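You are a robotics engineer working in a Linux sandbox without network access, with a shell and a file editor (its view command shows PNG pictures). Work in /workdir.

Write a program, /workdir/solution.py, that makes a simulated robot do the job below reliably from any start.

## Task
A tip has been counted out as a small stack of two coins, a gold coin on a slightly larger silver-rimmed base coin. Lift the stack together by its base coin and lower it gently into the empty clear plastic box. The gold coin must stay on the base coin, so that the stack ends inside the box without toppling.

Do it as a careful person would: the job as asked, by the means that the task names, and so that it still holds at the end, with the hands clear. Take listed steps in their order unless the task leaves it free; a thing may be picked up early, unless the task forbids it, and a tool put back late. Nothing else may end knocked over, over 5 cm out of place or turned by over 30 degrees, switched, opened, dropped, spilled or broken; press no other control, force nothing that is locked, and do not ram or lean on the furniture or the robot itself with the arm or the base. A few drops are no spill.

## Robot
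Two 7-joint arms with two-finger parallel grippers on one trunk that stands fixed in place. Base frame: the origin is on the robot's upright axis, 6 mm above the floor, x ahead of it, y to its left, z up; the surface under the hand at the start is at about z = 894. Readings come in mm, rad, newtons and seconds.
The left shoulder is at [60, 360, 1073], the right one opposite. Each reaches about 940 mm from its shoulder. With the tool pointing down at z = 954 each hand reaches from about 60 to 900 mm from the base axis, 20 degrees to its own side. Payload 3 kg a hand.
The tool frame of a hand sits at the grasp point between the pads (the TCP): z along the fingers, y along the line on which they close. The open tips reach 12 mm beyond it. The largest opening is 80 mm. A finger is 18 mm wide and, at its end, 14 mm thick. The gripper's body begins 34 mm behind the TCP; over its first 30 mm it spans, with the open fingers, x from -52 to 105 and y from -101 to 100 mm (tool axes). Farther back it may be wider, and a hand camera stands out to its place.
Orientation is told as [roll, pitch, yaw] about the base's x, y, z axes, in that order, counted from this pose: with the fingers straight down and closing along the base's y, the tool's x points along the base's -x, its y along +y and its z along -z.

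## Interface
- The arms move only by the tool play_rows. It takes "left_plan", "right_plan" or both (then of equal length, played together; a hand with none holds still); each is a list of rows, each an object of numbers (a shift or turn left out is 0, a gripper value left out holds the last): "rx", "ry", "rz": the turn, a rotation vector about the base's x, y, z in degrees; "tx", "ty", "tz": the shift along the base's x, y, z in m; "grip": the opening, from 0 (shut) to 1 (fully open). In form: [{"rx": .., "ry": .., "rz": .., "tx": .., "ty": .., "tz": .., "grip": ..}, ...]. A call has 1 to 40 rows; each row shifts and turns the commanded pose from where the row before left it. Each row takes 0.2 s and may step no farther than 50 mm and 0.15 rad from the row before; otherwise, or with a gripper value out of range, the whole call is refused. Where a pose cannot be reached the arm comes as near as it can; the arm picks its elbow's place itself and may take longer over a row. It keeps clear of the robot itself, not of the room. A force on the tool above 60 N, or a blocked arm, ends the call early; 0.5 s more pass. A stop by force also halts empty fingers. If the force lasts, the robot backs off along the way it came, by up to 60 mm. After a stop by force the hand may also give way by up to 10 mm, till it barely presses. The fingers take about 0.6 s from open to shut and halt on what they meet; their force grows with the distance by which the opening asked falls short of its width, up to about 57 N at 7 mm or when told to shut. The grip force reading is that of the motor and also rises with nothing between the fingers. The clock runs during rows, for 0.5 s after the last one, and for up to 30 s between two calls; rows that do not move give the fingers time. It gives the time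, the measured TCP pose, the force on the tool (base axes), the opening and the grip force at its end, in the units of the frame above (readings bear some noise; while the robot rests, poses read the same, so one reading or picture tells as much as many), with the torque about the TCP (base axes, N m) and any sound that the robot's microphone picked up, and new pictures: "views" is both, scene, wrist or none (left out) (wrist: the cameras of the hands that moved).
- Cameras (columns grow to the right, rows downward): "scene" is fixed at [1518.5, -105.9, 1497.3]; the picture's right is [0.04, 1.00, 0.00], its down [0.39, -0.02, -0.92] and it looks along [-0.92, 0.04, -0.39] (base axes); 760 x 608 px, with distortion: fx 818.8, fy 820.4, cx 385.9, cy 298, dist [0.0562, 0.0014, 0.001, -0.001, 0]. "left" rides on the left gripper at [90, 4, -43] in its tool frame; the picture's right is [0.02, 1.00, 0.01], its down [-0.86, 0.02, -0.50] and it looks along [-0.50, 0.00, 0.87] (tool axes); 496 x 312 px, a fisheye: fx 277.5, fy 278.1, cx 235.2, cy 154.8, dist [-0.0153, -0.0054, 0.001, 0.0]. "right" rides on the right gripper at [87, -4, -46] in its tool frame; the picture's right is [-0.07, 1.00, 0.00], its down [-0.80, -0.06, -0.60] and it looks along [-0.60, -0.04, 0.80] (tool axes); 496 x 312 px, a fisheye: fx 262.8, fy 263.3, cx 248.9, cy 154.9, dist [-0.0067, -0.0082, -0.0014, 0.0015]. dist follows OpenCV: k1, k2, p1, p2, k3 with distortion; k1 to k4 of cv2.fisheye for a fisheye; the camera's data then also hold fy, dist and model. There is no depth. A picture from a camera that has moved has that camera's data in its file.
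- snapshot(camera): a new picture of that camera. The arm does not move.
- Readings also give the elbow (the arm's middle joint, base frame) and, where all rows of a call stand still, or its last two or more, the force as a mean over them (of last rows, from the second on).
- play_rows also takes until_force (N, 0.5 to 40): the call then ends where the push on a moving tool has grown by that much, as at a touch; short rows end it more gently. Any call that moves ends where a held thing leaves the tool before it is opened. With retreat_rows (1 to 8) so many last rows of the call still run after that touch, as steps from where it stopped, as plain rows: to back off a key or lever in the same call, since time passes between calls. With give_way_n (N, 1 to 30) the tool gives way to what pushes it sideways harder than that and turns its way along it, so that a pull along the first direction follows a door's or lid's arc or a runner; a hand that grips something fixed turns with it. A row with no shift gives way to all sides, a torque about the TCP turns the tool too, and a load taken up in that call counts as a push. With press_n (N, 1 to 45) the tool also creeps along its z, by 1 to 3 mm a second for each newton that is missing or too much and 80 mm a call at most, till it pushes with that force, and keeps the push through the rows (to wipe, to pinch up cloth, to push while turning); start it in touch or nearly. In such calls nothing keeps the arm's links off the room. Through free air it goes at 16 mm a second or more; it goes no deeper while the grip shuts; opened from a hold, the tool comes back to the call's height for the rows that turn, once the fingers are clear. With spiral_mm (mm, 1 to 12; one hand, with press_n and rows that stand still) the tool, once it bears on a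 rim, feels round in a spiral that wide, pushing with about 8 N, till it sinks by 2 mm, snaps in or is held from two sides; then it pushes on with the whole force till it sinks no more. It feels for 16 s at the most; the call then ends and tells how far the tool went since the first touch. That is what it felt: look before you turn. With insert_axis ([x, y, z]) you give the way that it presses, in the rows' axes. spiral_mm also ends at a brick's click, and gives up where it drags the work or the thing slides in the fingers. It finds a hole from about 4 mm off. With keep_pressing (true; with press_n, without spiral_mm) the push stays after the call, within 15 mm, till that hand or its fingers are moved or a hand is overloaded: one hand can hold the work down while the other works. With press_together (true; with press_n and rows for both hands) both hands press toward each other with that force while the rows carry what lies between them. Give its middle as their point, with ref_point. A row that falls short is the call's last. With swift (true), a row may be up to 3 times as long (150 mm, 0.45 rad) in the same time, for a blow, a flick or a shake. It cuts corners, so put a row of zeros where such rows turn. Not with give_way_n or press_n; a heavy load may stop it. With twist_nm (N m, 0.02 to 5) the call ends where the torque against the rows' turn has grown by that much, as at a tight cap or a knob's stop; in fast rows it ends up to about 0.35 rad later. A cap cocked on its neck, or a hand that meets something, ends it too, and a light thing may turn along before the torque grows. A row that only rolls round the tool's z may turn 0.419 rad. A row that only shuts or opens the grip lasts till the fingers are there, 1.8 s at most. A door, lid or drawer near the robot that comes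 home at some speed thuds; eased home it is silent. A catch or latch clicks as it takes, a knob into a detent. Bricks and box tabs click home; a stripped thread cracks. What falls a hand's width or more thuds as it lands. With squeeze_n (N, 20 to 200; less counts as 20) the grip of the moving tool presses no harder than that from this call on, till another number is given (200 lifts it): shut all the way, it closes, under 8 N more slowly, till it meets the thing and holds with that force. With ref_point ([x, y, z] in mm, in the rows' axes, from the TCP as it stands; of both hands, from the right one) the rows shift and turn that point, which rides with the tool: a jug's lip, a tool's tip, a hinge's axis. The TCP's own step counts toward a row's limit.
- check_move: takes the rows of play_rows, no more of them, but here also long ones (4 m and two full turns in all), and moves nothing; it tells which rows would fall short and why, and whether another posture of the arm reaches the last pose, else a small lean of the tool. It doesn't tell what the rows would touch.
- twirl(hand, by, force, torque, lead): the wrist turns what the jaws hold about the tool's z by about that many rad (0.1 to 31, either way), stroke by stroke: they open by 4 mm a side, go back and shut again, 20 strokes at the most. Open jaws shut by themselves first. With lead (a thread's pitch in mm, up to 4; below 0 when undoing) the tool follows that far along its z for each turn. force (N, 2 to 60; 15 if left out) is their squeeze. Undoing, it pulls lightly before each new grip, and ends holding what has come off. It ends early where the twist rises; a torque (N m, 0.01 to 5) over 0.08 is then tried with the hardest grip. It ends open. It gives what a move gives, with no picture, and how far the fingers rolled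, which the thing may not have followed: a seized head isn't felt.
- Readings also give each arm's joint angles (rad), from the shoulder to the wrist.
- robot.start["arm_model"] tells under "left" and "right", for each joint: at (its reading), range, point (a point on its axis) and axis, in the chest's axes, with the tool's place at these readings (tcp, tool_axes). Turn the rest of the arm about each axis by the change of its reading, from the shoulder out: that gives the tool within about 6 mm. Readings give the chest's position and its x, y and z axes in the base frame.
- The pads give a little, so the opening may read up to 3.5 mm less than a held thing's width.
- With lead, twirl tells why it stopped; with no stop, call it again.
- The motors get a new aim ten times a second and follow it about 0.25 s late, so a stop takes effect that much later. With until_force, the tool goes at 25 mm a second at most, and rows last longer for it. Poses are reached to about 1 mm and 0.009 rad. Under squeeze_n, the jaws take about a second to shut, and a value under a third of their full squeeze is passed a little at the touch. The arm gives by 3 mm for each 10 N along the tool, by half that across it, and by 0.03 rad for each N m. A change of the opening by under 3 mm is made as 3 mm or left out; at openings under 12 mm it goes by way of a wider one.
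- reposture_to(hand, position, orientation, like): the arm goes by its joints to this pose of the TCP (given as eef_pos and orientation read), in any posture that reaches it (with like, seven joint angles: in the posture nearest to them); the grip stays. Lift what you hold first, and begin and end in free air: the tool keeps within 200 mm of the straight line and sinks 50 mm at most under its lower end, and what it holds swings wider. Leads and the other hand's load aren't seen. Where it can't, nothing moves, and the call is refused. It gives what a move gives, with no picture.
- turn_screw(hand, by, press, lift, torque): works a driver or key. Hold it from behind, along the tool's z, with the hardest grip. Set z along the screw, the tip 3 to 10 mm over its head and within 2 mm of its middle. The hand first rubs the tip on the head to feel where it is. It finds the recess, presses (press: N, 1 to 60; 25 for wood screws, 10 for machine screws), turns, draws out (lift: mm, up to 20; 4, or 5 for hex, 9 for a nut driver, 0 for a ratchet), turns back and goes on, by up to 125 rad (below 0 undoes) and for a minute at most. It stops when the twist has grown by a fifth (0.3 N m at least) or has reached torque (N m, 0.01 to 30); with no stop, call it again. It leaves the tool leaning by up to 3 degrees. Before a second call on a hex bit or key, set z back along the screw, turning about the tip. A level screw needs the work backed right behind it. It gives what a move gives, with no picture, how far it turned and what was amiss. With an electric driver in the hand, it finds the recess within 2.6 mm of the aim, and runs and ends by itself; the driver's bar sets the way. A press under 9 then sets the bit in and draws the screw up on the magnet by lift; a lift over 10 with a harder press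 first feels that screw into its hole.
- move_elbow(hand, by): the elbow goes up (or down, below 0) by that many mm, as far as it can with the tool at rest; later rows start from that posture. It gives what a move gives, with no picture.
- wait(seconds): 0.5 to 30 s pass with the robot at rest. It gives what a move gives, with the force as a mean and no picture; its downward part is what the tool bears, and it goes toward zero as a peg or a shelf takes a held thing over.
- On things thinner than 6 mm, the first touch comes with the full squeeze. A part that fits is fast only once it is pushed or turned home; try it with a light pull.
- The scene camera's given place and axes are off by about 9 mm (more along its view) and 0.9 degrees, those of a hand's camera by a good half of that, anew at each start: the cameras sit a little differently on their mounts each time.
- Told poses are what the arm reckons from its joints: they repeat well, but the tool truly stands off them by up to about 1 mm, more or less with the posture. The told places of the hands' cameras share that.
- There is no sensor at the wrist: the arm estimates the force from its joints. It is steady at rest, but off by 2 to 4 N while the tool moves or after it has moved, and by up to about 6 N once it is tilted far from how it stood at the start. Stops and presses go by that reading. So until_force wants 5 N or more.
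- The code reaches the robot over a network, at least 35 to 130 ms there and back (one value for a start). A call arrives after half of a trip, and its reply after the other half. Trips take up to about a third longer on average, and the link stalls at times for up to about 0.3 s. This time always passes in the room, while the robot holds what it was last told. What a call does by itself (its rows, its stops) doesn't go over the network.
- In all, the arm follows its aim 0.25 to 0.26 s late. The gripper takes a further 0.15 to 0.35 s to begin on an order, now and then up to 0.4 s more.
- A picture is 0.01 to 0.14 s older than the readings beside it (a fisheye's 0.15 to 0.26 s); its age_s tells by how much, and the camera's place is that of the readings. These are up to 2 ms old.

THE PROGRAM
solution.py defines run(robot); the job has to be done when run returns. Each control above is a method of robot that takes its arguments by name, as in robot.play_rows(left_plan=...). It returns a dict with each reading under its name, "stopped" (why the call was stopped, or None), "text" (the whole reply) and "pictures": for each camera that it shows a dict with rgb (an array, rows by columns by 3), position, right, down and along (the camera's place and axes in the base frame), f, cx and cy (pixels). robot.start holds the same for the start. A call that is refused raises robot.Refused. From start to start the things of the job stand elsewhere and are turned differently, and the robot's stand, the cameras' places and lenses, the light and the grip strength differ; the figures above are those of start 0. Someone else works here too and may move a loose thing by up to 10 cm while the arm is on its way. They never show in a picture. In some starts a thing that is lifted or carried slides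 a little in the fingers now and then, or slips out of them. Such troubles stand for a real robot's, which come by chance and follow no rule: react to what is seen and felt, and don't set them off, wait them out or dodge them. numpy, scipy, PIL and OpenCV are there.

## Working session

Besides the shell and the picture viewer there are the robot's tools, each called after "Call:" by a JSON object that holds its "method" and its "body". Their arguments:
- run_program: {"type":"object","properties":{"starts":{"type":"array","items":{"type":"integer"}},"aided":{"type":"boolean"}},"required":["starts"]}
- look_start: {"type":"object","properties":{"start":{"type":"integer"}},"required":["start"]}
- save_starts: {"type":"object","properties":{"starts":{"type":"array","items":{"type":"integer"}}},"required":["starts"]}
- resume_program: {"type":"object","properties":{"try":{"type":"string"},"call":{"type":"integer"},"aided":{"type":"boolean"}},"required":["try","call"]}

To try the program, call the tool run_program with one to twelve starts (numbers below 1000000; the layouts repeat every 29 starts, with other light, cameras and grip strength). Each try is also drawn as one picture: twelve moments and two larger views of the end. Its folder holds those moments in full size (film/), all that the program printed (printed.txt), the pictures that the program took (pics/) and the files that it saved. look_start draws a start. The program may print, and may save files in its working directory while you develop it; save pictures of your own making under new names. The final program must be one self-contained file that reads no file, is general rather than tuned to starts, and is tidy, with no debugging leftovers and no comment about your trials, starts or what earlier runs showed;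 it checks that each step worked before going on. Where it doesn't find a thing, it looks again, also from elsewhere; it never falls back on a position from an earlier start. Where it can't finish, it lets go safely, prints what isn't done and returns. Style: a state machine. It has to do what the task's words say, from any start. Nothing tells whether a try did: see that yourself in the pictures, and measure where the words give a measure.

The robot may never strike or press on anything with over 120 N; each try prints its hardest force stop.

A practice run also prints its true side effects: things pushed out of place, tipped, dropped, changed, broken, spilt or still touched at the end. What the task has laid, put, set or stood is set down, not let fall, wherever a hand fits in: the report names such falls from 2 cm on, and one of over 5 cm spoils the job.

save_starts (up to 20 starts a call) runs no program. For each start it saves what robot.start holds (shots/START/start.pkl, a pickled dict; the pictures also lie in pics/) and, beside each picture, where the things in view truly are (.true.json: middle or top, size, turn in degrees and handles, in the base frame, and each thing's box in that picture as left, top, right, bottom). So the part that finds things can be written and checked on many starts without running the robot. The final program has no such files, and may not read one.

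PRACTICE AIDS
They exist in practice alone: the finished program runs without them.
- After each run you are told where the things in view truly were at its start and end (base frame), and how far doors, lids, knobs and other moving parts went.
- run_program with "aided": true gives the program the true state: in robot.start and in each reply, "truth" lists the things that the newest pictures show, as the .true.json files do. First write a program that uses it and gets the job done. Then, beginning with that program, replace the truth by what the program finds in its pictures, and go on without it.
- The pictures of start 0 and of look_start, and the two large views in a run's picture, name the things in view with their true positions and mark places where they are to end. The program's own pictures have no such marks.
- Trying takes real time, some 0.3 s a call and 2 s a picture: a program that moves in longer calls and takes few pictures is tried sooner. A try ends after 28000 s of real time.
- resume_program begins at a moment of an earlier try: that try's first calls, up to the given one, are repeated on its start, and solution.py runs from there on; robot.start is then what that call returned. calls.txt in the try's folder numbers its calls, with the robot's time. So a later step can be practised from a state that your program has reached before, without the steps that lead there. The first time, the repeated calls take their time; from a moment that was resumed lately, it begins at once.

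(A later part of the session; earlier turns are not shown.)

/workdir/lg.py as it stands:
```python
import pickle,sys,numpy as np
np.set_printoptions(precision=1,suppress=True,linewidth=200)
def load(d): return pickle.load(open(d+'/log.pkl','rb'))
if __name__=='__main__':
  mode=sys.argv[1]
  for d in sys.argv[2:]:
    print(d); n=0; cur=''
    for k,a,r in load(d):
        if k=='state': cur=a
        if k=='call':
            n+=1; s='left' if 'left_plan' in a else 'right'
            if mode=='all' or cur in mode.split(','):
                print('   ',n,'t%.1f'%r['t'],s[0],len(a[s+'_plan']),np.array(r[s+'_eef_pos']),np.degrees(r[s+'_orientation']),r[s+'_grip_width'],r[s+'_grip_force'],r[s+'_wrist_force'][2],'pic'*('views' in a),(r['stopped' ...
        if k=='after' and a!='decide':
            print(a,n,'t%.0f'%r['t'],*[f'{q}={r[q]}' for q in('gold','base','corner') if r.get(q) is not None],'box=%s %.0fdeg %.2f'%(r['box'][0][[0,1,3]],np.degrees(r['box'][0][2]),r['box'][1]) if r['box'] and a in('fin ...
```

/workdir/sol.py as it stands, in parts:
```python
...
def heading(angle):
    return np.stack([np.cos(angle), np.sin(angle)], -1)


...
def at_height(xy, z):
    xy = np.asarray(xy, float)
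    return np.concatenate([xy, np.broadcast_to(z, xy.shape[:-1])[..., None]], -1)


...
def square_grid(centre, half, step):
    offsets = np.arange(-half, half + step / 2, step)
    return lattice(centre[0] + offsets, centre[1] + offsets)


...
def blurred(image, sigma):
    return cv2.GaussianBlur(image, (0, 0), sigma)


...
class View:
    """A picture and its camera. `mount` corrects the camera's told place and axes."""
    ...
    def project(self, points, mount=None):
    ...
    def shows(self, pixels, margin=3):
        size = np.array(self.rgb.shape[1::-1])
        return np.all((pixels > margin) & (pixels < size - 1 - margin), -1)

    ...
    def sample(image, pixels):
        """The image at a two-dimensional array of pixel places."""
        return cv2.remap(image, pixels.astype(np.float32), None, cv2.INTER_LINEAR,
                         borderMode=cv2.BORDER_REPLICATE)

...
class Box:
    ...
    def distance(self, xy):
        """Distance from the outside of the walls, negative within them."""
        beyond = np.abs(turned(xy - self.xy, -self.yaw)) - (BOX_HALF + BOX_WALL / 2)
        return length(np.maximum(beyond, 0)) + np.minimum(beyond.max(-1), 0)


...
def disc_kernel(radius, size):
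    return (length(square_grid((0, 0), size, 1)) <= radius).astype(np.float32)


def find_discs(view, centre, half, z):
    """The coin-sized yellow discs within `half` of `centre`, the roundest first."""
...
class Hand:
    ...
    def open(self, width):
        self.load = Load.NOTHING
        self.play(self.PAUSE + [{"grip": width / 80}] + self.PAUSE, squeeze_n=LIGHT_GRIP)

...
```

Call:
{"method": "run_program", "body": {"starts": [227,228,229,230,231,232,233,234]}}

```text
start 227: the program ran to its end; ended at 346 s after 141 calls; force stops 0; side effects: none; picture: runs/067_start227/film.png
truly, at the start (base frame, mm): two euro coin middle [630.0, 54.0, 913.0], turned -95.0 degrees; note box middle [572.0, -71.0, 950.0], turned 31.0 degrees; comma key middle [722.0, -230.0, 925.0], slid to -0.0 (shut 0.0, open 2.0); equals key middle [719.0, -258.0, 925.0], slid to -0.0 (shut 0.0, open 2.0); zero key middle [724.0, -202.0, 925.0], slid to -0.0 (shut 0.0, open 2.0); plus key middle [717.0, -286.0, 925.0], slid to -0.0 (shut 0.0, open 2.0); two key middle [747.0, -232.0, 925.0], slid to -0.0 (shut 0.0, open 2.0); three key middle [745.0, -260.0, 925.0], slid to -0.0 (shut 0.0, open 2.0); player card middle [732.0, -77.0, 953.0], turned -96.0 degrees; one key middle [750.0, -205.0, 925.0], slid to -0.0 (shut 0.0, open 2.0); minus key middle [743.0, -288.0, 925.0], slid to -0.0 (shut 0.0, open 2.0); five key middle [773.0, -235.0, 925.0], slid to -0.0 (shut 0.0, open 2.0); six key middle [771.0, -263.0, 925.0], slid to -0.0 (shut 0.0, open 2.0); four key middle [776.0, -207.0, 925.0], slid to -0.0 (shut 0.0, open 2.0); times key middle [769.0, -290.0, 925.0], slid to -0.0 (shut 0.0, open 2.0); player card middle [768.0, -81.0, 953.0], turned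 -96.0 degrees
truly, at the end (base frame, mm): two euro coin middle [569.0, -93.0, 910.0], turned -94.0 degrees; note box middle [570.0, -94.0, 950.0], turned 25.0 degrees; fifty cent coin middle [569.0, -93.0, 912.0], turned -94.0 degrees; player card middle [739.0, -78.0, 953.0], turned -97.0 degrees; player card middle [774.0, -82.0, 953.0], turned -97.0 degrees; receipt pad middle [633.0, 53.0, 909.0], turned -95.0 degrees; zero key middle [724.0, -202.0, 925.0], slid to -0.0 (shut 0.0, open 2.0); comma key middle [722.0, -230.0, 925.0], slid to -0.0 (shut 0.0, open 2.0); one key middle [750.0, -205.0, 925.0], slid to -0.0 (shut 0.0, open 2.0); player card middle [809.0, -86.0, 953.0], turned -97.0 degrees; equals key middle [719.0, -258.0, 925.0], slid to -0.0 (shut 0.0, open 2.0); two key middle [747.0, -232.0, 925.0], slid to -0.0 (shut 0.0, open 2.0); ok key middle [790.0, 15.0, 939.0], slid to -0.0 (shut 0.0, open 2.0); four key middle [776.0, -207.0, 925.0], slid to -0.0 (shut 0.0, open 2.0); three key middle [745.0, -260.0, 925.0], slid to -0.0 (shut 0.0, open 2.0); plus key middle [717.0, -286.0, 925.0], slid to -0.0 (shut 0.0, open 2.0)
truly, parts that move: comma key slides from 0 (shut) to 2 (open) mm: -0 at the start, -0 to -0 on the way, -0 at the end; equals key slides from 0 (shut) to 2 (open) mm: -0 at the start, -0 to -0 on the way, -0 at the end; zero key slides from 0 (shut) to 2 (open) mm: -0 at the start, -0 to -0 on the way, -0 at the end; plus key slides from 0 (shut) to 2 (open) mm: -0 at the start, -0 to -0 on the way, -0 at the end; two key slides from 0 (shut) to 2 (open) mm: -0 at the start, -0 to -0 on the way, -0 at the end; three key slides from 0 (shut) to 2 (open) mm: -0 at the start, -0 to -0 on the way, -0 at the end; one key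 slides from 0 (shut) to 2 (open) mm: -0 at the start, -0 to -0 on the way, -0 at the end; minus key slides from 0 (shut) to 2 (open) mm: -0 at the start, -0 to -0 on the way, -0 at the end
drop 3 [ 16. -72.]
Done: the coins lie stacked in the box.
SgbAGU[after_slip]geb[make_room]gbAGgbAGgbAGgbAGUCHLRgb[return_box]gbF

start 228: the program ran to its end; ended at 242 s after 101 calls; force stops 0; side effects: none; picture: runs/067_start228/film.png
truly, at the start (base frame, mm): two euro coin middle [668.0, 30.0, 905.0], turned -97.0 degrees; note box middle [672.0, -259.0, 942.0], turned 6.0 degrees; fifty cent coin middle [668.0, 30.0, 908.0], turned -97.0 degrees; receipt pad middle [668.0, 30.0, 901.0], turned -97.0 degrees
truly, at the end (base frame, mm): two euro coin middle [673.0, -259.0, 902.0], turned -146.0 degrees; note box middle [672.0, -259.0, 942.0], turned 6.0 degrees; fifty cent coin middle [674.0, -259.0, 905.0], turned -169.0 degrees; comma key middle [769.0, -259.0, 918.0], slid to -0.0 (shut 0.0, open 2.0); equals key middle [765.0, -287.0, 918.0], slid to -0.0 (shut 0.0, open 2.0); zero key middle [772.0, -231.0, 918.0], slid to -0.0 (shut 0.0, open 2.0); plus key middle [762.0, -315.0, 918.0], slid to -0.0 (shut 0.0, open 2.0); two key middle [794.0, -262.0, 918.0], slid to -0.0 (shut 0.0, open 2.0); three key middle [791.0, -290.0, 918.0], slid to -0.0 (shut 0.0, open 2.0); one key middle [798.0, -234.0, 918.0], slid to -0.0 (shut 0.0, open 2.0); minus key middle [788.0, -318.0, 918.0], slid to -0.0 (shut 0.0, open 2.0); five key middle [820.0, -265.0, 918.0], slid to -0.0 (shut 0.0, open 2.0); six key middle [817.0, -293.0, 918.0], slid to -0.0 (shut 0.0, open 2.0); four key middle [823.0, -237.0, 918.0], slid to -0.0 (shut 0.0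, open 2.0); times key middle [814.0, -321.0, 918.0], slid to -0.0 (shut 0.0, open 2.0); calculator middle [829.0, -280.0, 907.0], turned -97.0 degrees
truly, parts that move: ok key slides from 0 (shut) to 2 (open) mm: -0 at the start, -0 to -0 on the way, -0 at the end; pay out key slides from 0 (shut) to 2 (open) mm: -0 at the start, -0 to -0 on the way, -0 at the end; plus ten key slides from 0 (shut) to 2 (open) mm: -0 at the start, -0 to -0 on the way, -0 at the end; plus five key slides from 0 (shut) to 2 (open) mm: -0 at the start, -0 to -0 on the way, -0 at the end; zero key slides from 0 (shut) to 2 (open) mm: -0 at the start, -0 to -0 on the way, -0 at the end; one key slides from 0 (shut) to 2 (open) mm: -0 at the start, -0 to -0 on the way, -0 at the end; equals key slides from 0 (shut) to 2 (open) mm: -0 at the start, -0 to -0 on the way, -0 at the end; plus key slides from 0 (shut) to 2 (open) mm: -0 at the start, -0 to -0 on the way, -0 at the end
drop 70 [ -8. -69.]
Done: the coins lie stacked in the box.
SgbAGU[after_slip]gbAGgbAGgbAGgbAGUCHLRgbF

start 229: the program ran to its end; ended at 765 s after 313 calls; force stops 0; side effects: tub coin was pushed out of place; picture: runs/067_start229/film.png
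truly, at the start (base frame, mm): two euro coin middle [628.0, 58.0, 898.0], turned -94.0 degrees; note box middle [644.0, -97.0, 935.0], turned -76.0 degrees; fifty cent coin middle [628.0, 58.0, 901.0], turned -94.0 degrees; receipt pad middle [628.0, 58.0, 894.0], turned -94.0 degrees; pay out key middle [792.0, 71.0, 925.0], slid to -0.0 (shut 0.0, open 2.0); ok key middle [788.0, 19.0, 925.0], slid to -0.0 (shut 0.0, open 2.0); plus key middle [735.0, -283.0, 911.0], slid to -0.0 (shut 0.0, open 2.0); equals key middle [737.0, -256.0, 911.0], slid to -0.0 (shut 0.0, open 2.0); plus five key middle [830.0, 68.0, 925.0], slid to -0.0 (shut 0.0, open 2.0); comma key middle [740.0, -228.0, 911.0], slid to -0.0 (shut 0.0, open 2.0); minus key middle [761.0, -286.0, 911.0], slid to -0.0 (shut 0.0, open 2.0); three key middle [763.0, -258.0, 911.0], slid to -0.0 (shut 0.0, open 2.0); zero key middle [742.0, -200.0, 911.0], slid to -0.0 (shut 0.0, open 2.0); plus ten key middle [826.0, 16.0, 925.0], slid to -0.0 (shut 0.0, open 2.0); two key middle [765.0, -230.0, 911.0], slid to -0.0 (shut 0.0, open 2.0)
truly, at the end (base frame, mm): two euro coin middle [497.0, -105.0, 895.0], turned -105.0 degrees; note box middle [534.0, -128.0, 935.0], turned -77.0 degrees; fifty cent coin middle [502.0, -129.0, 895.0], turned -16.0 degrees; zero key middle [742.0, -200.0, 911.0], slid to -0.0 (shut 0.0, open 2.0); player card middle [779.0, -102.0, 939.0], turned -90.0 degrees; receipt pad middle [630.0, 54.0, 894.0], turned -94.0 degrees; comma key middle [740.0, -228.0, 911.0], slid to -0.0 (shut 0.0, open 2.0); equals key middle [737.0, -256.0, 911.0], slid to -0.0 (shut 0.0, open 2.0); one key middle [768.0, -202.0, 911.0], slid to -0.0 (shut 0.0, open 2.0); two key middle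 [765.0, -230.0, 911.0], slid to -0.0 (shut 0.0, open 2.0); plus key middle [735.0, -283.0, 911.0], slid to -0.0 (shut 0.0, open 2.0); player card middle [815.0, -102.0, 939.0], turned -90.0 degrees; three key middle [763.0, -258.0, 911.0], slid to -0.0 (shut 0.0, open 2.0); four key middle [794.0, -204.0, 911.0], slid to -0.0 (shut 0.0, open 2.0); minus key middle [761.0, -286.0, 911.0], slid to -0.0 (shut 0.0, open 2.0); five key middle [791.0, -232.0, 911.0], slid to -0.0 (shut 0.0, open 2.0)
truly, parts that move: pay out key slides from 0 (shut) to 2 (open) mm: -0 at the start, -0 to -0 on the way, -0 at the end; ok key slides from 0 (shut) to 2 (open) mm: -0 at the start, -0 to -0 on the way, -0 at the end; plus key slides from 0 (shut) to 2 (open) mm: -0 at the start, -0 to -0 on the way, -0 at the end; equals key slides from 0 (shut) to 2 (open) mm: -0 at the start, -0 to -0 on the way, -0 at the end; plus five key slides from 0 (shut) to 2 (open) mm: -0 at the start, -0 to -0 on the way, -0 at the end; comma key slides from 0 (shut) to 2 (open) mm: -0 at the start, -0 to -0 on the way, -0 at the end; minus key slides from 0 (shut) to 2 (open) mm: -0 at the start, -0 to -0 on the way, -0 at the end; three key slides from 0 (shut) to 2 (open) mm: -0 at the start, -0 to -0 on the way, -0 at the end
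drop 3 [-11. -68.]
Not done: the coins are not seen stacked in the box; the gold coin lies in it, but not on the base coin.
SgbAGU[after_slip]geb[make_room]gbA[after_block]gb[make_room]gbAGgbAGgbAGU[after_slip][glance_for_base][put_back]gebAGgbAGgbAGgbAGU[after_slip][glance_for_base][put_back]gebAGgbAGgbAGgbAGUCHL[after_slip][glance_for_base][put_back][after_slip]gb[tip_box]gbF[give_up]

start 230: the program ran to its end; ended at 257 s after 109 calls; force stops 0; side effects: none; picture: runs/067_start230/film.png
truly, at the start (base frame, mm): two euro coin middle [684.0, 74.0, 898.0], turned -90.0 degrees; note box middle [684.0, -172.0, 935.0], turned 128.0 degrees; fifty cent coin middle [684.0, 74.0, 901.0], turned -90.0 degrees; receipt pad middle [684.0, 74.0, 894.0], turned -90.0 degrees; pay out key middle [846.0, 100.0, 925.0], slid to -0.0 (shut 0.0, open 2.0); ok key middle [846.0, 48.0, 925.0], slid to -0.0 (shut 0.0, open 2.0)
truly, at the end (base frame, mm): two euro coin middle [686.0, -171.0, 895.0], turned -19.0 degrees; note box middle [683.0, -172.0, 935.0], turned 128.0 degrees; fifty cent coin middle [685.0, -171.0, 898.0], turned -19.0 degrees; player card middle [807.0, -85.0, 939.0], turned -83.0 degrees; zero key middle [800.0, -169.0, 911.0], slid to -0.0 (shut 0.0, open 2.0); comma key middle [804.0, -197.0, 911.0], slid to -0.0 (shut 0.0, open 2.0); equals key middle [807.0, -225.0, 911.0], slid to -0.0 (shut 0.0, open 2.0); one key middle [826.0, -166.0, 911.0], slid to -0.0 (shut 0.0, open 2.0); two key middle [829.0, -194.0, 911.0], slid to -0.0 (shut 0.0, open 2.0); player card middle [843.0, -81.0, 939.0], turned -83.0 degrees; plus key middle [811.0, -252.0, 911.0], slid to -0.0 (shut 0.0, open 2.0); three key middle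 [833.0, -221.0, 911.0], slid to -0.0 (shut 0.0, open 2.0); four key middle [852.0, -163.0, 911.0], slid to -0.0 (shut 0.0, open 2.0); minus key middle [836.0, -249.0, 911.0], slid to -0.0 (shut 0.0, open 2.0); five key middle [855.0, -190.0, 911.0], slid to -0.0 (shut 0.0, open 2.0); six key middle [859.0, -218.0, 911.0], slid to -0.0 (shut 0.0, open 2.0)
truly, parts that move: pay out key slides from 0 (shut) to 2 (open) mm: -0 at the start, -0 to -0 on the way, -0 at the end; ok key slides from 0 (shut) to 2 (open) mm: -0 at the start, -0 to -0 on the way, -0 at the end; plus ten key slides from 0 (shut) to 2 (open) mm: -0 at the start, -0 to -0 on the way, -0 at the end; plus five key slides from 0 (shut) to 2 (open) mm: -0 at the start, -0 to -0 on the way, -0 at the end; zero key slides from 0 (shut) to 2 (open) mm: -0 at the start, -0 to -0 on the way, -0 at the end; one key slides from 0 (shut) to 2 (open) mm: -0 at the start, -0 to -0 on the way, -0 at the end; comma key slides from 0 (shut) to 2 (open) mm: -0 at the start, -0 to -0 on the way, -0 at the end; equals key slides from 0 (shut) to 2 (open) mm: -0 at the start, -0 to -0 on the way, -0 at the end
drop 3 [ 12. -74.]
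Done: the coins lie stacked in the box.
SgbAGU[after_slip]gebAGgbAGgbAGgbAGUCHLRgbF

start 231: the program ran to its end; ended at 272 s after 110 calls; force stops 0; side effects: none; picture: runs/067_start231/film.png
truly, at the start (base frame, mm): two euro coin middle [697.0, 22.0, 911.0], turned -96.0 degrees; note box middle [586.0, -118.0, 948.0], turned -19.0 degrees; player card middle [791.0, -149.0, 952.0], turned -83.0 degrees; equals key middle [795.0, -295.0, 924.0], slid to -0.0 (shut 0.0, open 2.0); plus key middle [791.0, -323.0, 924.0], slid to -0.0 (shut 0.0, open 2.0); comma key middle [798.0, -267.0, 924.0], slid to -0.0 (shut 0.0, open 2.0); zero key middle [801.0, -240.0, 924.0], slid to -0.0 (shut 0.0, open 2.0); three key middle [820.0, -298.0, 924.0], slid to -0.0 (shut 0.0, open 2.0); minus key middle [817.0, -326.0, 924.0], slid to -0.0 (shut 0.0, open 2.0); two key middle [824.0, -270.0, 924.0], slid to -0.0 (shut 0.0, open 2.0); one key middle [827.0, -243.0, 924.0], slid to -0.0 (shut 0.0, open 2.0); player card middle [826.0, -144.0, 952.0], turned -83.0 degrees; fifty cent coin middle [697.0, 22.0, 914.0], turned -96.0 degrees; receipt pad middle [697.0, 22.0, 907.0], turned -96.0 degrees; six key middle [846.0, -301.0, 924.0], slid to -0.0 (shut 0.0, open 2.0); times key middle [843.0, -329.0, 924.0], slid to -0.0 (shut 0.0, open 2.0)
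truly, at the end (base frame, mm): two euro coin middle [583.0, -131.0, 908.0], turned -62.0 degrees; note box middle [583.0, -130.0, 948.0], turned -23.0 degrees; fifty cent coin middle [583.0, -131.0, 911.0], turned -62.0 degrees; player card middle [791.0, -149.0, 952.0], turned -83.0 degrees; receipt pad middle [698.0, 22.0, 907.0], turned -97.0 degrees; player card middle [826.0, -144.0, 952.0], turned -83.0 degrees; zero key middle [801.0, -240.0, 924.0], slid to -0.0 (shut 0.0, open 2.0); comma key middle [798.0, -267.0, 924.0], slid to -0.0 (shut 0.0, open 2.0); player card middle [862.0, -140.0, 952.0], turned -83.0 degrees; one key middle [827.0, -243.0, 924.0], slid to -0.0 (shut 0.0, open 2.0); equals key middle [795.0, -295.0, 924.0], slid to -0.0 (shut 0.0, open 2.0); two key middle [824.0, -270.0, 924.0], slid to -0.0 (shut 0.0, open 2.0); card rack middle [860.0, -140.0, 917.0], turned -83.0 degrees; ok key middle [855.0, -22.0, 938.0], slid to -0.0 (shut 0.0, open 2.0); plus key middle [791.0, -323.0, 924.0], slid to -0.0 (shut 0.0, open 2.0); three key middle [820.0, -298.0, 924.0], slid to -0.0 (shut 0.0, open 2.0)
truly, parts that move: equals key slides from 0 (shut) to 2 (open) mm: -0 at the start, -0 to -0 on the way, -0 at the end; plus key slides from 0 (shut) to 2 (open) mm: -0 at the start, -0 to -0 on the way, -0 at the end; comma key slides from 0 (shut) to 2 (open) mm: -0 at the start, -0 to -0 on the way, -0 at the end; zero key slides from 0 (shut) to 2 (open) mm: -0 at the start, -0 to -0 on the way, -0 at the end; three key slides from 0 (shut) to 2 (open) mm: -0 at the start, -0 to -0 on the way, -0 at the end; minus key slides from 0 (shut) to 2 (open) mm: -0 at the start, -0 to -0 on the way, -0 at the end; two key slides from 0 (shut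) to 2 (open) mm: -0 at the start, -0 to -0 on the way, -0 at the end; one key slides from 0 (shut) to 2 (open) mm: -0 at the start, -0 to -0 on the way, -0 at the end
drop 3 [ 11. -68.]
Done: the coins lie stacked in the box.
SgbAGU[after_slip]gebAGgbAGgbAGgbAGUCHLRgbF

start 232: the program ran to its end; ended at 276 s after 110 calls; force stops 0; side effects: none; picture: runs/067_start232/film.png
truly, at the start (base frame, mm): two euro coin middle [656.0, 89.0, 901.0], turned -93.0 degrees; note box middle [583.0, -182.0, 938.0], turned -24.0 degrees; fifty cent coin middle [656.0, 89.0, 903.0], turned -93.0 degrees; receipt pad middle [656.0, 89.0, 897.0], turned -93.0 degrees; pay out key middle [820.0, 106.0, 927.0], slid to -0.0 (shut 0.0, open 2.0); ok key middle [817.0, 54.0, 927.0], slid to -0.0 (shut 0.0, open 2.0); plus key middle [782.0, -231.0, 913.0], slid to -0.0 (shut 0.0, open 2.0); equals key middle [784.0, -203.0, 913.0], slid to -0.0 (shut 0.0, open 2.0); plus five key middle [857.0, 104.0, 927.0], slid to -0.0 (shut 0.0, open 2.0); minus key middle [808.0, -232.0, 913.0], slid to -0.0 (shut 0.0, open 2.0); comma key middle [786.0, -175.0, 913.0], slid to -0.0 (shut 0.0, open 2.0); ten euro banknote middle [799.0, -318.0, 899.0], its own corners [[735.0, -350.0, 898.0], [862.0, -353.0, 898.0], [864.0, -287.0, 898.0], [737.0, -283.0, 898.0]], 100% lying open; plus ten key middle [855.0, 52.0, 927.0], slid to -0.0 (shut 0.0, open 2.0); three key middle [810.0, -204.0, 913.0], slid to -0.0 (shut 0.0, open 2.0); zero key middle [788.0, -147.0, 913.0], slid to -0.0 (shut 0.0, open 2.0); two key middle [812.0, -177.0, 913.0], slid to -0.0 (shut 0.0, open 2.0)
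truly, at the end (base frame, mm): two euro coin middle [584.0, -183.0, 898.0], turned -75.0 degrees; note box middle [584.0, -182.0, 938.0], turned -24.0 degrees; fifty cent coin middle [584.0, -182.0, 900.0], turned -73.0 degrees; equals key middle [784.0, -203.0, 913.0], slid to -0.0 (shut 0.0, open 2.0); comma key middle [786.0, -175.0, 913.0], slid to -0.0 (shut 0.0, open 2.0); plus key middle [782.0, -231.0, 913.0], slid to -0.0 (shut 0.0, open 2.0); zero key middle [788.0, -147.0, 913.0], slid to -0.0 (shut 0.0, open 2.0); player card middle [793.0, -61.0, 942.0], turned -93.0 degrees; three key middle [810.0, -204.0, 913.0], slid to -0.0 (shut 0.0, open 2.0); two key middle [812.0, -177.0, 913.0], slid to -0.0 (shut 0.0, open 2.0); minus key middle [808.0, -232.0, 913.0], slid to -0.0 (shut 0.0, open 2.0); one key middle [814.0, -149.0, 913.0], slid to -0.0 (shut 0.0, open 2.0); player card middle [829.0, -62.0, 942.0], turned -93.0 degrees; six key middle [836.0, -206.0, 913.0], slid to -0.0 (shut 0.0, open 2.0); five key middle [838.0, -178.0, 913.0], slid to -0.0 (shut 0.0, open 2.0); times key middle [834.0, -234.0, 913.0], slid to -0.0 (shut 0.0, open 2.0)
truly, parts that move: pay out key slides from 0 (shut) to 2 (open) mm: -0 at the start, -0 to -0 on the way, -0 at the end; ok key slides from 0 (shut) to 2 (open) mm: -0 at the start, -0 to -0 on the way, -0 at the end; plus key slides from 0 (shut) to 2 (open) mm: -0 at the start, -0 to -0 on the way, -0 at the end; equals key slides from 0 (shut) to 2 (open) mm: -0 at the start, -0 to -0 on the way, -0 at the end; plus five key slides from 0 (shut) to 2 (open) mm: -0 at the start, -0 to -0 on the way, -0 at the end; minus key slides from 0 (shut) to 2 (open) mm: -0 at the start, -0 to -0 on the way,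 -0 at the end; comma key slides from 0 (shut) to 2 (open) mm: -0 at the start, -0 to -0 on the way, -0 at the end; plus ten key slides from 0 (shut) to 2 (open) mm: -0 at the start, -0 to -0 on the way, -0 at the end
drop 70 [ 25. -71.]
Done: the coins lie stacked in the box.
SgbAGU[after_slip]gebAGgbAGgbAGgbAGUCHLRgbF

start 233: the program ran to its end; ended at 267 s after 109 calls; force stops 0; side effects: none; picture: runs/067_start233/film.png
truly, at the start (base frame, mm): two euro coin middle [650.0, 128.0, 908.0], turned -83.0 degrees; note box middle [645.0, -56.0, 945.0], turned 114.0 degrees; fifty cent coin middle [650.0, 128.0, 910.0], turned -83.0 degrees; receipt pad middle [650.0, 128.0, 904.0], turned -83.0 degrees; plus key middle [798.0, -170.0, 920.0], slid to -0.0 (shut 0.0, open 2.0); equals key middle [798.0, -142.0, 920.0], slid to -0.0 (shut 0.0, open 2.0); comma key middle [798.0, -114.0, 920.0], slid to -0.0 (shut 0.0, open 2.0); pay out key middle [808.0, 173.0, 934.0], slid to -0.0 (shut 0.0, open 2.0); zero key middle [799.0, -86.0, 920.0], slid to -0.0 (shut 0.0, open 2.0); minus key middle [824.0, -170.0, 920.0], slid to -0.0 (shut 0.0, open 2.0); player card middle [784.0, 0.0, 949.0], turned -83.0 degrees; three key middle [824.0, -142.0, 920.0], slid to -0.0 (shut 0.0, open 2.0); ok key middle [814.0, 121.0, 934.0], slid to -0.0 (shut 0.0, open 2.0); two key middle [824.0, -114.0, 920.0], slid to -0.0 (shut 0.0, open 2.0); one key middle [825.0, -86.0, 920.0], slid to -0.0 (shut 0.0, open 2.0); times key middle [850.0, -170.0, 920.0], slid to -0.0 (shut 0.0, open 2.0)
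truly, at the end (base frame, mm): two euro coin middle [570.0, -34.0, 905.0], turned -84.0 degrees; note box middle [570.0, -38.0, 945.0], turned 113.0 degrees; fifty cent coin middle [569.0, -38.0, 907.0], turned -85.0 degrees; player card middle [784.0, 0.0, 949.0], turned -83.0 degrees; receipt pad middle [650.0, 132.0, 904.0], turned -85.0 degrees; player card middle [820.0, 4.0, 949.0], turned -83.0 degrees; zero key middle [799.0, -86.0, 920.0], slid to -0.0 (shut 0.0, open 2.0); comma key middle [798.0, -114.0, 920.0], slid to -0.0 (shut 0.0, open 2.0); equals key middle [798.0, -142.0, 920.0], slid to -0.0 (shut 0.0, open 2.0); one key middle [825.0, -86.0, 920.0], slid to -0.0 (shut 0.0, open 2.0); plus key middle [798.0, -170.0, 920.0], slid to -0.0 (shut 0.0, open 2.0); two key middle [824.0, -114.0, 920.0], slid to -0.0 (shut 0.0, open 2.0); player card middle [856.0, 8.0, 949.0], turned -83.0 degrees; three key middle [824.0, -142.0, 920.0], slid to -0.0 (shut 0.0, open 2.0); ok key middle [814.0, 121.0, 934.0], slid to -0.0 (shut 0.0, open 2.0); four key middle [851.0, -86.0, 920.0], slid to -0.0 (shut 0.0, open 2.0)
truly, parts that move: plus key slides from 0 (shut) to 2 (open) mm: -0 at the start, -0 to -0 on the way, -0 at the end; equals key slides from 0 (shut) to 2 (open) mm: -0 at the start, -0 to -0 on the way, -0 at the end; comma key slides from 0 (shut) to 2 (open) mm: -0 at the start, -0 to -0 on the way, -0 at the end; pay out key slides from 0 (shut) to 2 (open) mm: -0 at the start, -0 to -0 on the way, -0 at the end; zero key slides from 0 (shut) to 2 (open) mm: -0 at the start, -0 to -0 on the way, -0 at the end; minus key slides from 0 (shut) to 2 (open) mm: -0 at the start, -0 to -0 on the way, -0 at the end; three key slides from 0 (shut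) to 2 (open) mm: -0 at the start, -0 to -0 on the way, -0 at the end; ok key slides from 0 (shut) to 2 (open) mm: -0 at the start, -0 to -0 on the way, -0 at the end
drop 70 [ -2. -69.]
Done: the coins lie stacked in the box.
SgbAGU[after_slip]gebAGgbAGgbAGgbAGUCHLRgbF

start 234: the program ran to its end; ended at 553 s after 226 calls; force stops 0; side effects: none; picture: runs/067_start234/film.png
truly, at the start (base frame, mm): two euro coin middle [678.0, 116.0, 915.0], turned -83.0 degrees; note box middle [589.0, -98.0, 951.0], turned 57.0 degrees; fifty cent coin middle [678.0, 116.0, 917.0], turned -83.0 degrees; receipt pad middle [678.0, 116.0, 910.0], turned -83.0 degrees
truly, at the end (base frame, mm): two euro coin middle [580.0, -56.0, 912.0], turned -90.0 degrees; note box middle [589.0, -98.0, 951.0], turned 57.0 degrees; fifty cent coin middle [580.0, -55.0, 914.0], turned -101.0 degrees; receipt pad middle [678.0, 121.0, 910.0], turned -83.0 degrees; zero key middle [840.0, -114.0, 927.0], slid to -0.0 (shut 0.0, open 2.0); comma key middle [844.0, -141.0, 927.0], slid to -0.0 (shut 0.0, open 2.0); equals key middle [847.0, -169.0, 927.0], slid to -0.0 (shut 0.0, open 2.0); one key middle [866.0, -111.0, 927.0], slid to -0.0 (shut 0.0, open 2.0); plus key middle [850.0, -197.0, 927.0], slid to -0.0 (shut 0.0, open 2.0); player card middle [878.0, -8.0, 955.0], turned -84.0 degrees; two key middle [869.0, -138.0, 927.0], slid to -0.0 (shut 0.0, open 2.0); three key middle [873.0, -166.0, 927.0], slid to -0.0 (shut 0.0, open 2.0); four key middle [892.0, -107.0, 927.0], slid to -0.0 (shut 0.0, open 2.0); minus key middle [876.0, -194.0, 927.0], slid to -0.0 (shut 0.0, open 2.0); five key middle [895.0, -135.0, 927.0], slid to -0.0 (shut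 0.0, open 2.0); six key middle [899.0, -163.0, 927.0], slid to -0.0 (shut 0.0, open 2.0)
truly, parts that move: pay out key slides from 0 (shut) to 2 (open) mm: -0 at the start, -0 to -0 on the way, -0 at the end; ok key slides from 0 (shut) to 2 (open) mm: -0 at the start, -0 to -0 on the way, -0 at the end; plus five key slides from 0 (shut) to 2 (open) mm: -0 at the start, -0 to -0 on the way, -0 at the end; plus ten key slides from 0 (shut) to 2 (open) mm: -0 at the start, -0 to -0 on the way, -0 at the end; zero key slides from 0 (shut) to 2 (open) mm: -0 at the start, -0 to -0 on the way, -0 at the end; one key slides from 0 (shut) to 2 (open) mm: -0 at the start, -0 to -0 on the way, -0 at the end; comma key slides from 0 (shut) to 2 (open) mm: -0 at the start, -0 to -0 on the way, -0 at the end; equals key slides from 0 (shut) to 2 (open) mm: -0 at the start, -0 to -0 on the way, -0 at the end
drop 70 [  5. -69.]
Done: the coins lie stacked in the box.
SgbAGU[after_slip]gebAGgbAGgbAGgbAGU[after_slip][glance_for_base][put_back]gebAGgbAGgbAGgbAGUCHLRgb[tip_box]gbF
```

```bash
cd /workdir; cat > lg2.py <<'E'
from lg import load
import numpy as np,sys
np.set_printoptions(precision=1,suppress=True,linewidth=200)
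S=('grip','lift','restack','put_back','carry','hover','lower','glance_for_base','tip_box','approach')
for d in sys.argv[1:]:
    L=load(d); st=None; print(d); n=0
    for k,a,r in L:
        if k=='state': st=a; out=[]
        if k=='call':
            n+=1
            s='left' if 'left_plan' in a else 'right'
            if st in S and (st!='approach' or r['stopped']): out.append('z%.1f w%.1f%s%s'%(r[s+'_eef_pos'][2],r[s+'_grip_width'],'!' if r['stopped'] else '',' o%s'%np.degrees(r[s+'_orientation'][:2]) if st in('lift','lower') else ''))
        if k=='after' and a in S and out: print(n,a,'yaw %.0f'%np.degrees(r['yaw']),r['pos'][:2],' | '.join(out))
E
python3 lg2.py runs/067_start229 runs/067_start227 runs/067_start234; python3 - <<'E'
from lg import load
from PIL import Image
import numpy as np
L=load('runs/067_start229'); T=[]; st=None; last=None
for k,a,r in L:
    if k=='state': st=a
    if k=='call' and r.get('pictures'):
        s='left' if 'left_plan' in a else 'right'; T.append((st,r['pictures'][s]['rgb']))
i=max(n for n,t in enumerate(T) if t[0]=='hover')
ims=[t[1] for t in T[i:i+6]]; print([t[0] for t in T[i:i+6]])
Image.fromarray(np.vstack([np.hstack(ims[:3]),np.hstack(ims[3:])]).astype(np.uint8)).save('/tmp/c.png')
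E
```

```text
runs/067_start229
18 grip yaw -40 [629.1  57.1] z909.2 w40.0! | z909.4 w40.0! | z909.6 w24.2
22 lift yaw -40 [618.1 -10.9] z916.9 w24.2 o[0. 0.] | z913.0 w24.2 o[0. 0.] | z913.1 w30.1 o[0. 0.] | z999.7 w30.1 o[0. 0.]
55 approach yaw -44 [617.9 -11.3] z945.1 w40.6! | z944.8 w40.6!
84 grip yaw 96 [617.2 -11. ] z903.2 w40.6! | z903.2 w40.6! | z903.3 w24.2 | z903.2 w40.3
101 grip yaw 8 [616.7 -10.7] z909.2 w40.3! | z909.3 w40.3! | z909.3 w0.0 | z909.3 w40.0
117 grip yaw 96 [617.  -14.5] z903.2 w40.0! | z903.2 w40.0! | z903.3 w24.2
118 lift yaw 96 [616.7 -15. ] z1005.9 w22.6 o[ 0.  -0.1]
119 glance_for_base yaw 96 [616.7 -14.9] z1005.7 w22.6
123 put_back yaw 96 [616.6 -14.6] z1005.7 w22.6 | z906.3 w22.6! | z905.8 w22.6! | z905.8 w35.6
151 grip yaw 8 [617.  -15.2] z909.5 w39.7! | z909.5 w39.7! | z909.5 w0.0 | z909.5 w40.0
168 grip yaw 96 [617.1 -15.3] z903.4 w40.0! | z903.4 w40.0! | z903.4 w24.2 | z903.4 w40.3
185 grip yaw 8 [617.3 -15. ] z909.4 w40.3! | z909.4 w40.3! | z909.5 w0.0 | z909.6 w40.0
201 grip yaw 96 [617.4 -15.2] z903.5 w40.0! | z903.4 w40.0! | z903.4 w24.2
202 lift yaw 96 [616.9 -15.1] z1005.5 w22.6 o[0.  0.1]
203 glance_for_base yaw 96 [616.8 -15. ] z1005.3 w22.6
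207 put_back yaw 96 [617.4 -15.2] z1005.5 w22.6 | z905.7 w22.6! | z905.6 w22.6! | z905.8 w35.6
232 grip yaw 8 [618. -15.] z909.6 w39.7! | z909.4 w39.7! | z909.4 w0.0 | z909.4 w40.0
249 grip yaw 96 [618.5 -15.8] z903.8 w40.0! | z903.8 w40.0! | z903.8 w24.2 | z903.8 w40.3
266 grip yaw 8 [618.6 -14.8] z909.7 w40.3! | z909.6 w40.3! | z909.6 w0.0 | z909.6 w40.0
282 grip yaw 96 [618.9 -15.1] z903.6 w40.0! | z903.6 w40.0! | z903.6 w24.2
283 lift yaw 96 [619.3 -14.5] z1006.0 w24.2 o[-0.1  0. ]
284 carry yaw 148 [589.5 -53.7] z1006.0 w24.2
285 hover yaw 148 [ 533.2 -128. ] z1006.0 w24.2
286 lower yaw 148 [ 532.9 -128.3] z954.0 w22.6 o[ 0.  -0.2]
287 glance_for_base yaw 148 [ 533.  -128.4] z954.2 w22.6
288 put_back yaw 140 [ 545.3 -113. ] z1005.7 w0.0!
306 tip_box yaw -77 [ 490.5 -138.9] z1028.1 w0.0 | z1028.1 w23.9 | z969.4 w23.9 | z969.5 w2.5 | z969.4 w2.2 | z1048.6 w2.2 | z1048.7 w2.2 | z1049.1 w2.2 | z1049.2 w2.2 | z1048.9 w2.2 | z1049.0 w2.2 | z972.7 w2.2 | z969.9 w24.2
runs/067_start227
18 grip yaw -96 [630.1  53. ] z924.1 w40.9! | z924.3 w40.9! | z924.3 w23.8
22 lift yaw -96 [646.4 -19.1] z931.8 w23.8 o[0.3 0. ] | z927.3 w23.8 o[ 0.4 -0.1] | z927.2 w30.0 o[ 0.4 -0.1] | z1015.3 w30.0 o[-0.1 -0.2]
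67 grip yaw -4 [645.9 -18.7] z924.0 w40.6! | z924.0 w40.6! | z924.1 w0.0 | z924.1 w39.9
84 grip yaw -102 [646.5 -19.8] z918.1 w39.9! | z918.1 w39.9! | z918.2 w24.1 | z918.1 w40.3
101 grip yaw -4 [646.5 -19.7] z924.2 w40.3! | z924.2 w40.3! | z924.2 w0.0 | z924.2 w39.9
117 grip yaw -102 [646.3 -19.7] z918.1 w39.9! | z918.1 w39.9! | z918.2 w24.1
118 lift yaw -102 [645.7 -19.2] z1020.4 w24.1 o[ 0.1 -0.2]
119 carry yaw -102 [595.8 -69.2] z1020.2 w24.1
120 hover yaw -102 [ 537.9 -125.5] z1020.7 w24.1
122 lower yaw -102 [ 537.3 -125.9] z967.7 w24.1 o[ 0.1 -0.1] | z959.5 w24.1! o[ 0.  -0.2]
runs/067_start234
18 grip yaw 4 [678.2 116.1] z925.9 w40.7! | z925.8 w40.7! | z925.9 w23.6
22 lift yaw 4 [682.9  46.4] z1000.8 w23.6 o[0.  0.1] | z996.1 w23.6 o[0.  0.1] | z996.0 w30.0 o[0.  0.1] | z1015.9 w30.0 o[0.  0.1]
49 grip yaw 4 [682.5  46.3] z925.9 w40.0! | z925.7 w40.0! | z925.8 w0.0 | z925.8 w40.0
66 grip yaw -74 [682.1  46.6] z920.0 w40.0! | z920.0 w40.0! | z920.0 w24.0 | z920.0 w40.0
83 grip yaw 14 [682.3  47.3] z926.0 w40.0! | z925.8 w40.0! | z925.8 w0.0 | z925.9 w40.0
99 grip yaw -74 [682.   46.2] z920.1 w40.0! | z919.9 w40.0! | z920.0 w24.0
100 lift yaw -74 [682.4  46.1] z1022.9 w22.6 o[ 0.  -0.2]
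101 glance_for_base yaw -74 [682.4  46.1] z1022.8 w22.6
105 put_back yaw -74 [682.4  46.1] z1022.8 w22.6 | z922.2 w22.6! | z922.2 w22.6! | z922.1 w35.8
132 grip yaw 4 [683.  46.] z925.9 w39.7! | z926.0 w39.8! | z926.0 w0.0 | z926.0 w40.0
150 grip yaw -72 [682.9  46.6] z920.1 w40.0! | z920.1 w40.0! | z920.1 w24.0 | z920.1 w40.0
167 grip yaw 14 [683.   46.7] z925.9 w40.0! | z925.9 w40.0! | z925.9 w0.0 | z926.0 w40.0
183 grip yaw -70 [683.3  46.7] z920.0 w40.0! | z919.8 w40.0! | z919.9 w24.0
184 lift yaw -70 [683.1  46.8] z1022.6 w24.0 o[0.2 0.1]
185 carry yaw -70 [631.2 -34.5] z1023.0 w24.0
186 hover yaw -70 [587.8 -98.1] z1022.2 w24.0
188 lower yaw -70 [590.1 -98.3] z971.0 w24.0 o[0.2 0.1] | z961.5 w24.0! o[ 0.  -0.2]
208 tip_box yaw 57 [551.5 -74.1] z1046.0 w30.2 | z1046.3 w25.2 | z987.4 w25.2 | z987.4 w2.3 | z987.4 w2.4 | z1066.9 w2.4 | z1066.9 w2.4 | z1067.9 w2.4 | z1067.9 w2.4 | z1068.0 w2.4 | z1067.1 w2.4 | z987.5 w2.4 | z987.5 w24.4
['hover', 'glance_for_base', 'find_gold', 'find_gold', 'find_gold', 'find_box']
```

View /tmp/c.png

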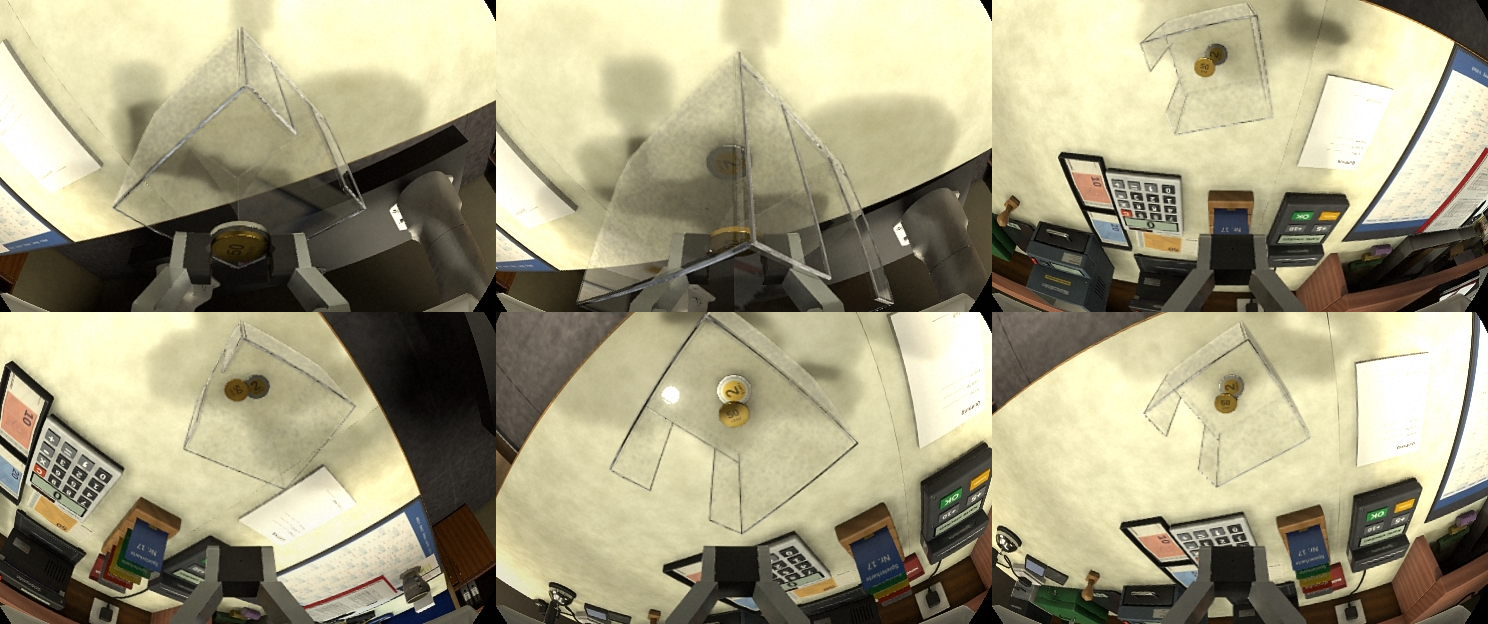

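```bash
cd /workdir; cat > fg.py <<'E'
from fb import *
from lg import load
import pickle,os
if os.path.exists('fg.pkl'): C=pickle.load(open('fg.pkl','rb'))
else:
    C=[]
    for f in sorted(glob.glob('runs/*/log.pkl')):
        try: L=load(f[:-8])
        except Exception: continue
        st=None; last=None
        for k,a,r in L:
            if k=='state': st=a
            if k=='after': last=r
            if k=='call' and r.get('pictures') and st in('hover','glance_for_base','lower','release') and last and last['box'] and last['side'] in r['pictures']:
                C.append((f[5:-8],st,r['pictures'][last['side']],last['mount'],last['box'][0],r[last['side']+'_eef_pos'][2],r[last['side']+'_grip_width']))
    pickle.dump(C,open('fg.pkl','wb'))
def yellowest(view,box):
    step=1.5; z=box.foot+4.2
    grid=square_grid(box.xy,66,step); px=view.project(at_height(grid,z))
    yellow=view.sample(view.tones,px)[...,1]
    kernel=disc_kernel(8/step,6); soft=blurred(yellow,1.5)
    ring=[np.roll(soft,np.round(s*18/step).astype(int),(0,1)) for s in heading(np.arange(12)*np.pi/6)]
    sc=(cv2.filter2D(yellow,-1,kernel/kernel.sum())-np.sort(ring,0)[-4])*(box.distance(grid)<-12)*view.shows(px)
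    return sc.max(),grid[np.unravel_index(sc.argmax(),sc.shape)]-box.xy,view.sample(view.rgb,px)
T=[]
from PIL import ImageDraw
for n,st,p,m,b,z,w in C:
    v=View(p,m); box=Box(b[:2],b[2],b[3]); s,o,im=yellowest(v,box)
    ds=find_discs(v,box.xy,45,box.foot+4.2)
    t=Image.fromarray(im.astype(np.uint8)).resize((130,130)); d=ImageDraw.Draw(t); d.text((2,2),'%s %s %.0f\n%.2f w%.0f %s'%(n[:3],st[:2],z-box.foot,s,w,'D'*len(ds)),fill=(255,0,0))
    if s>.05: d.ellipse([65+o[1]-2,65+o[0]-2,65+o[1]+2,65+o[0]+2],fill=(0,0,255))
    T.append(t)
print(len(T)); T=T[-108:]
im=Image.new('RGB',(130*12,130*((len(T)+11)//12)))
for i,t in enumerate(T): im.paste(t,(130*(i%12),130*(i//12)))
im.save('/tmp/c.png')
E
time python3 fg.py
```

```text
140
real	0m4.870s
user	0m2.951s
sys	0m1.134s
```

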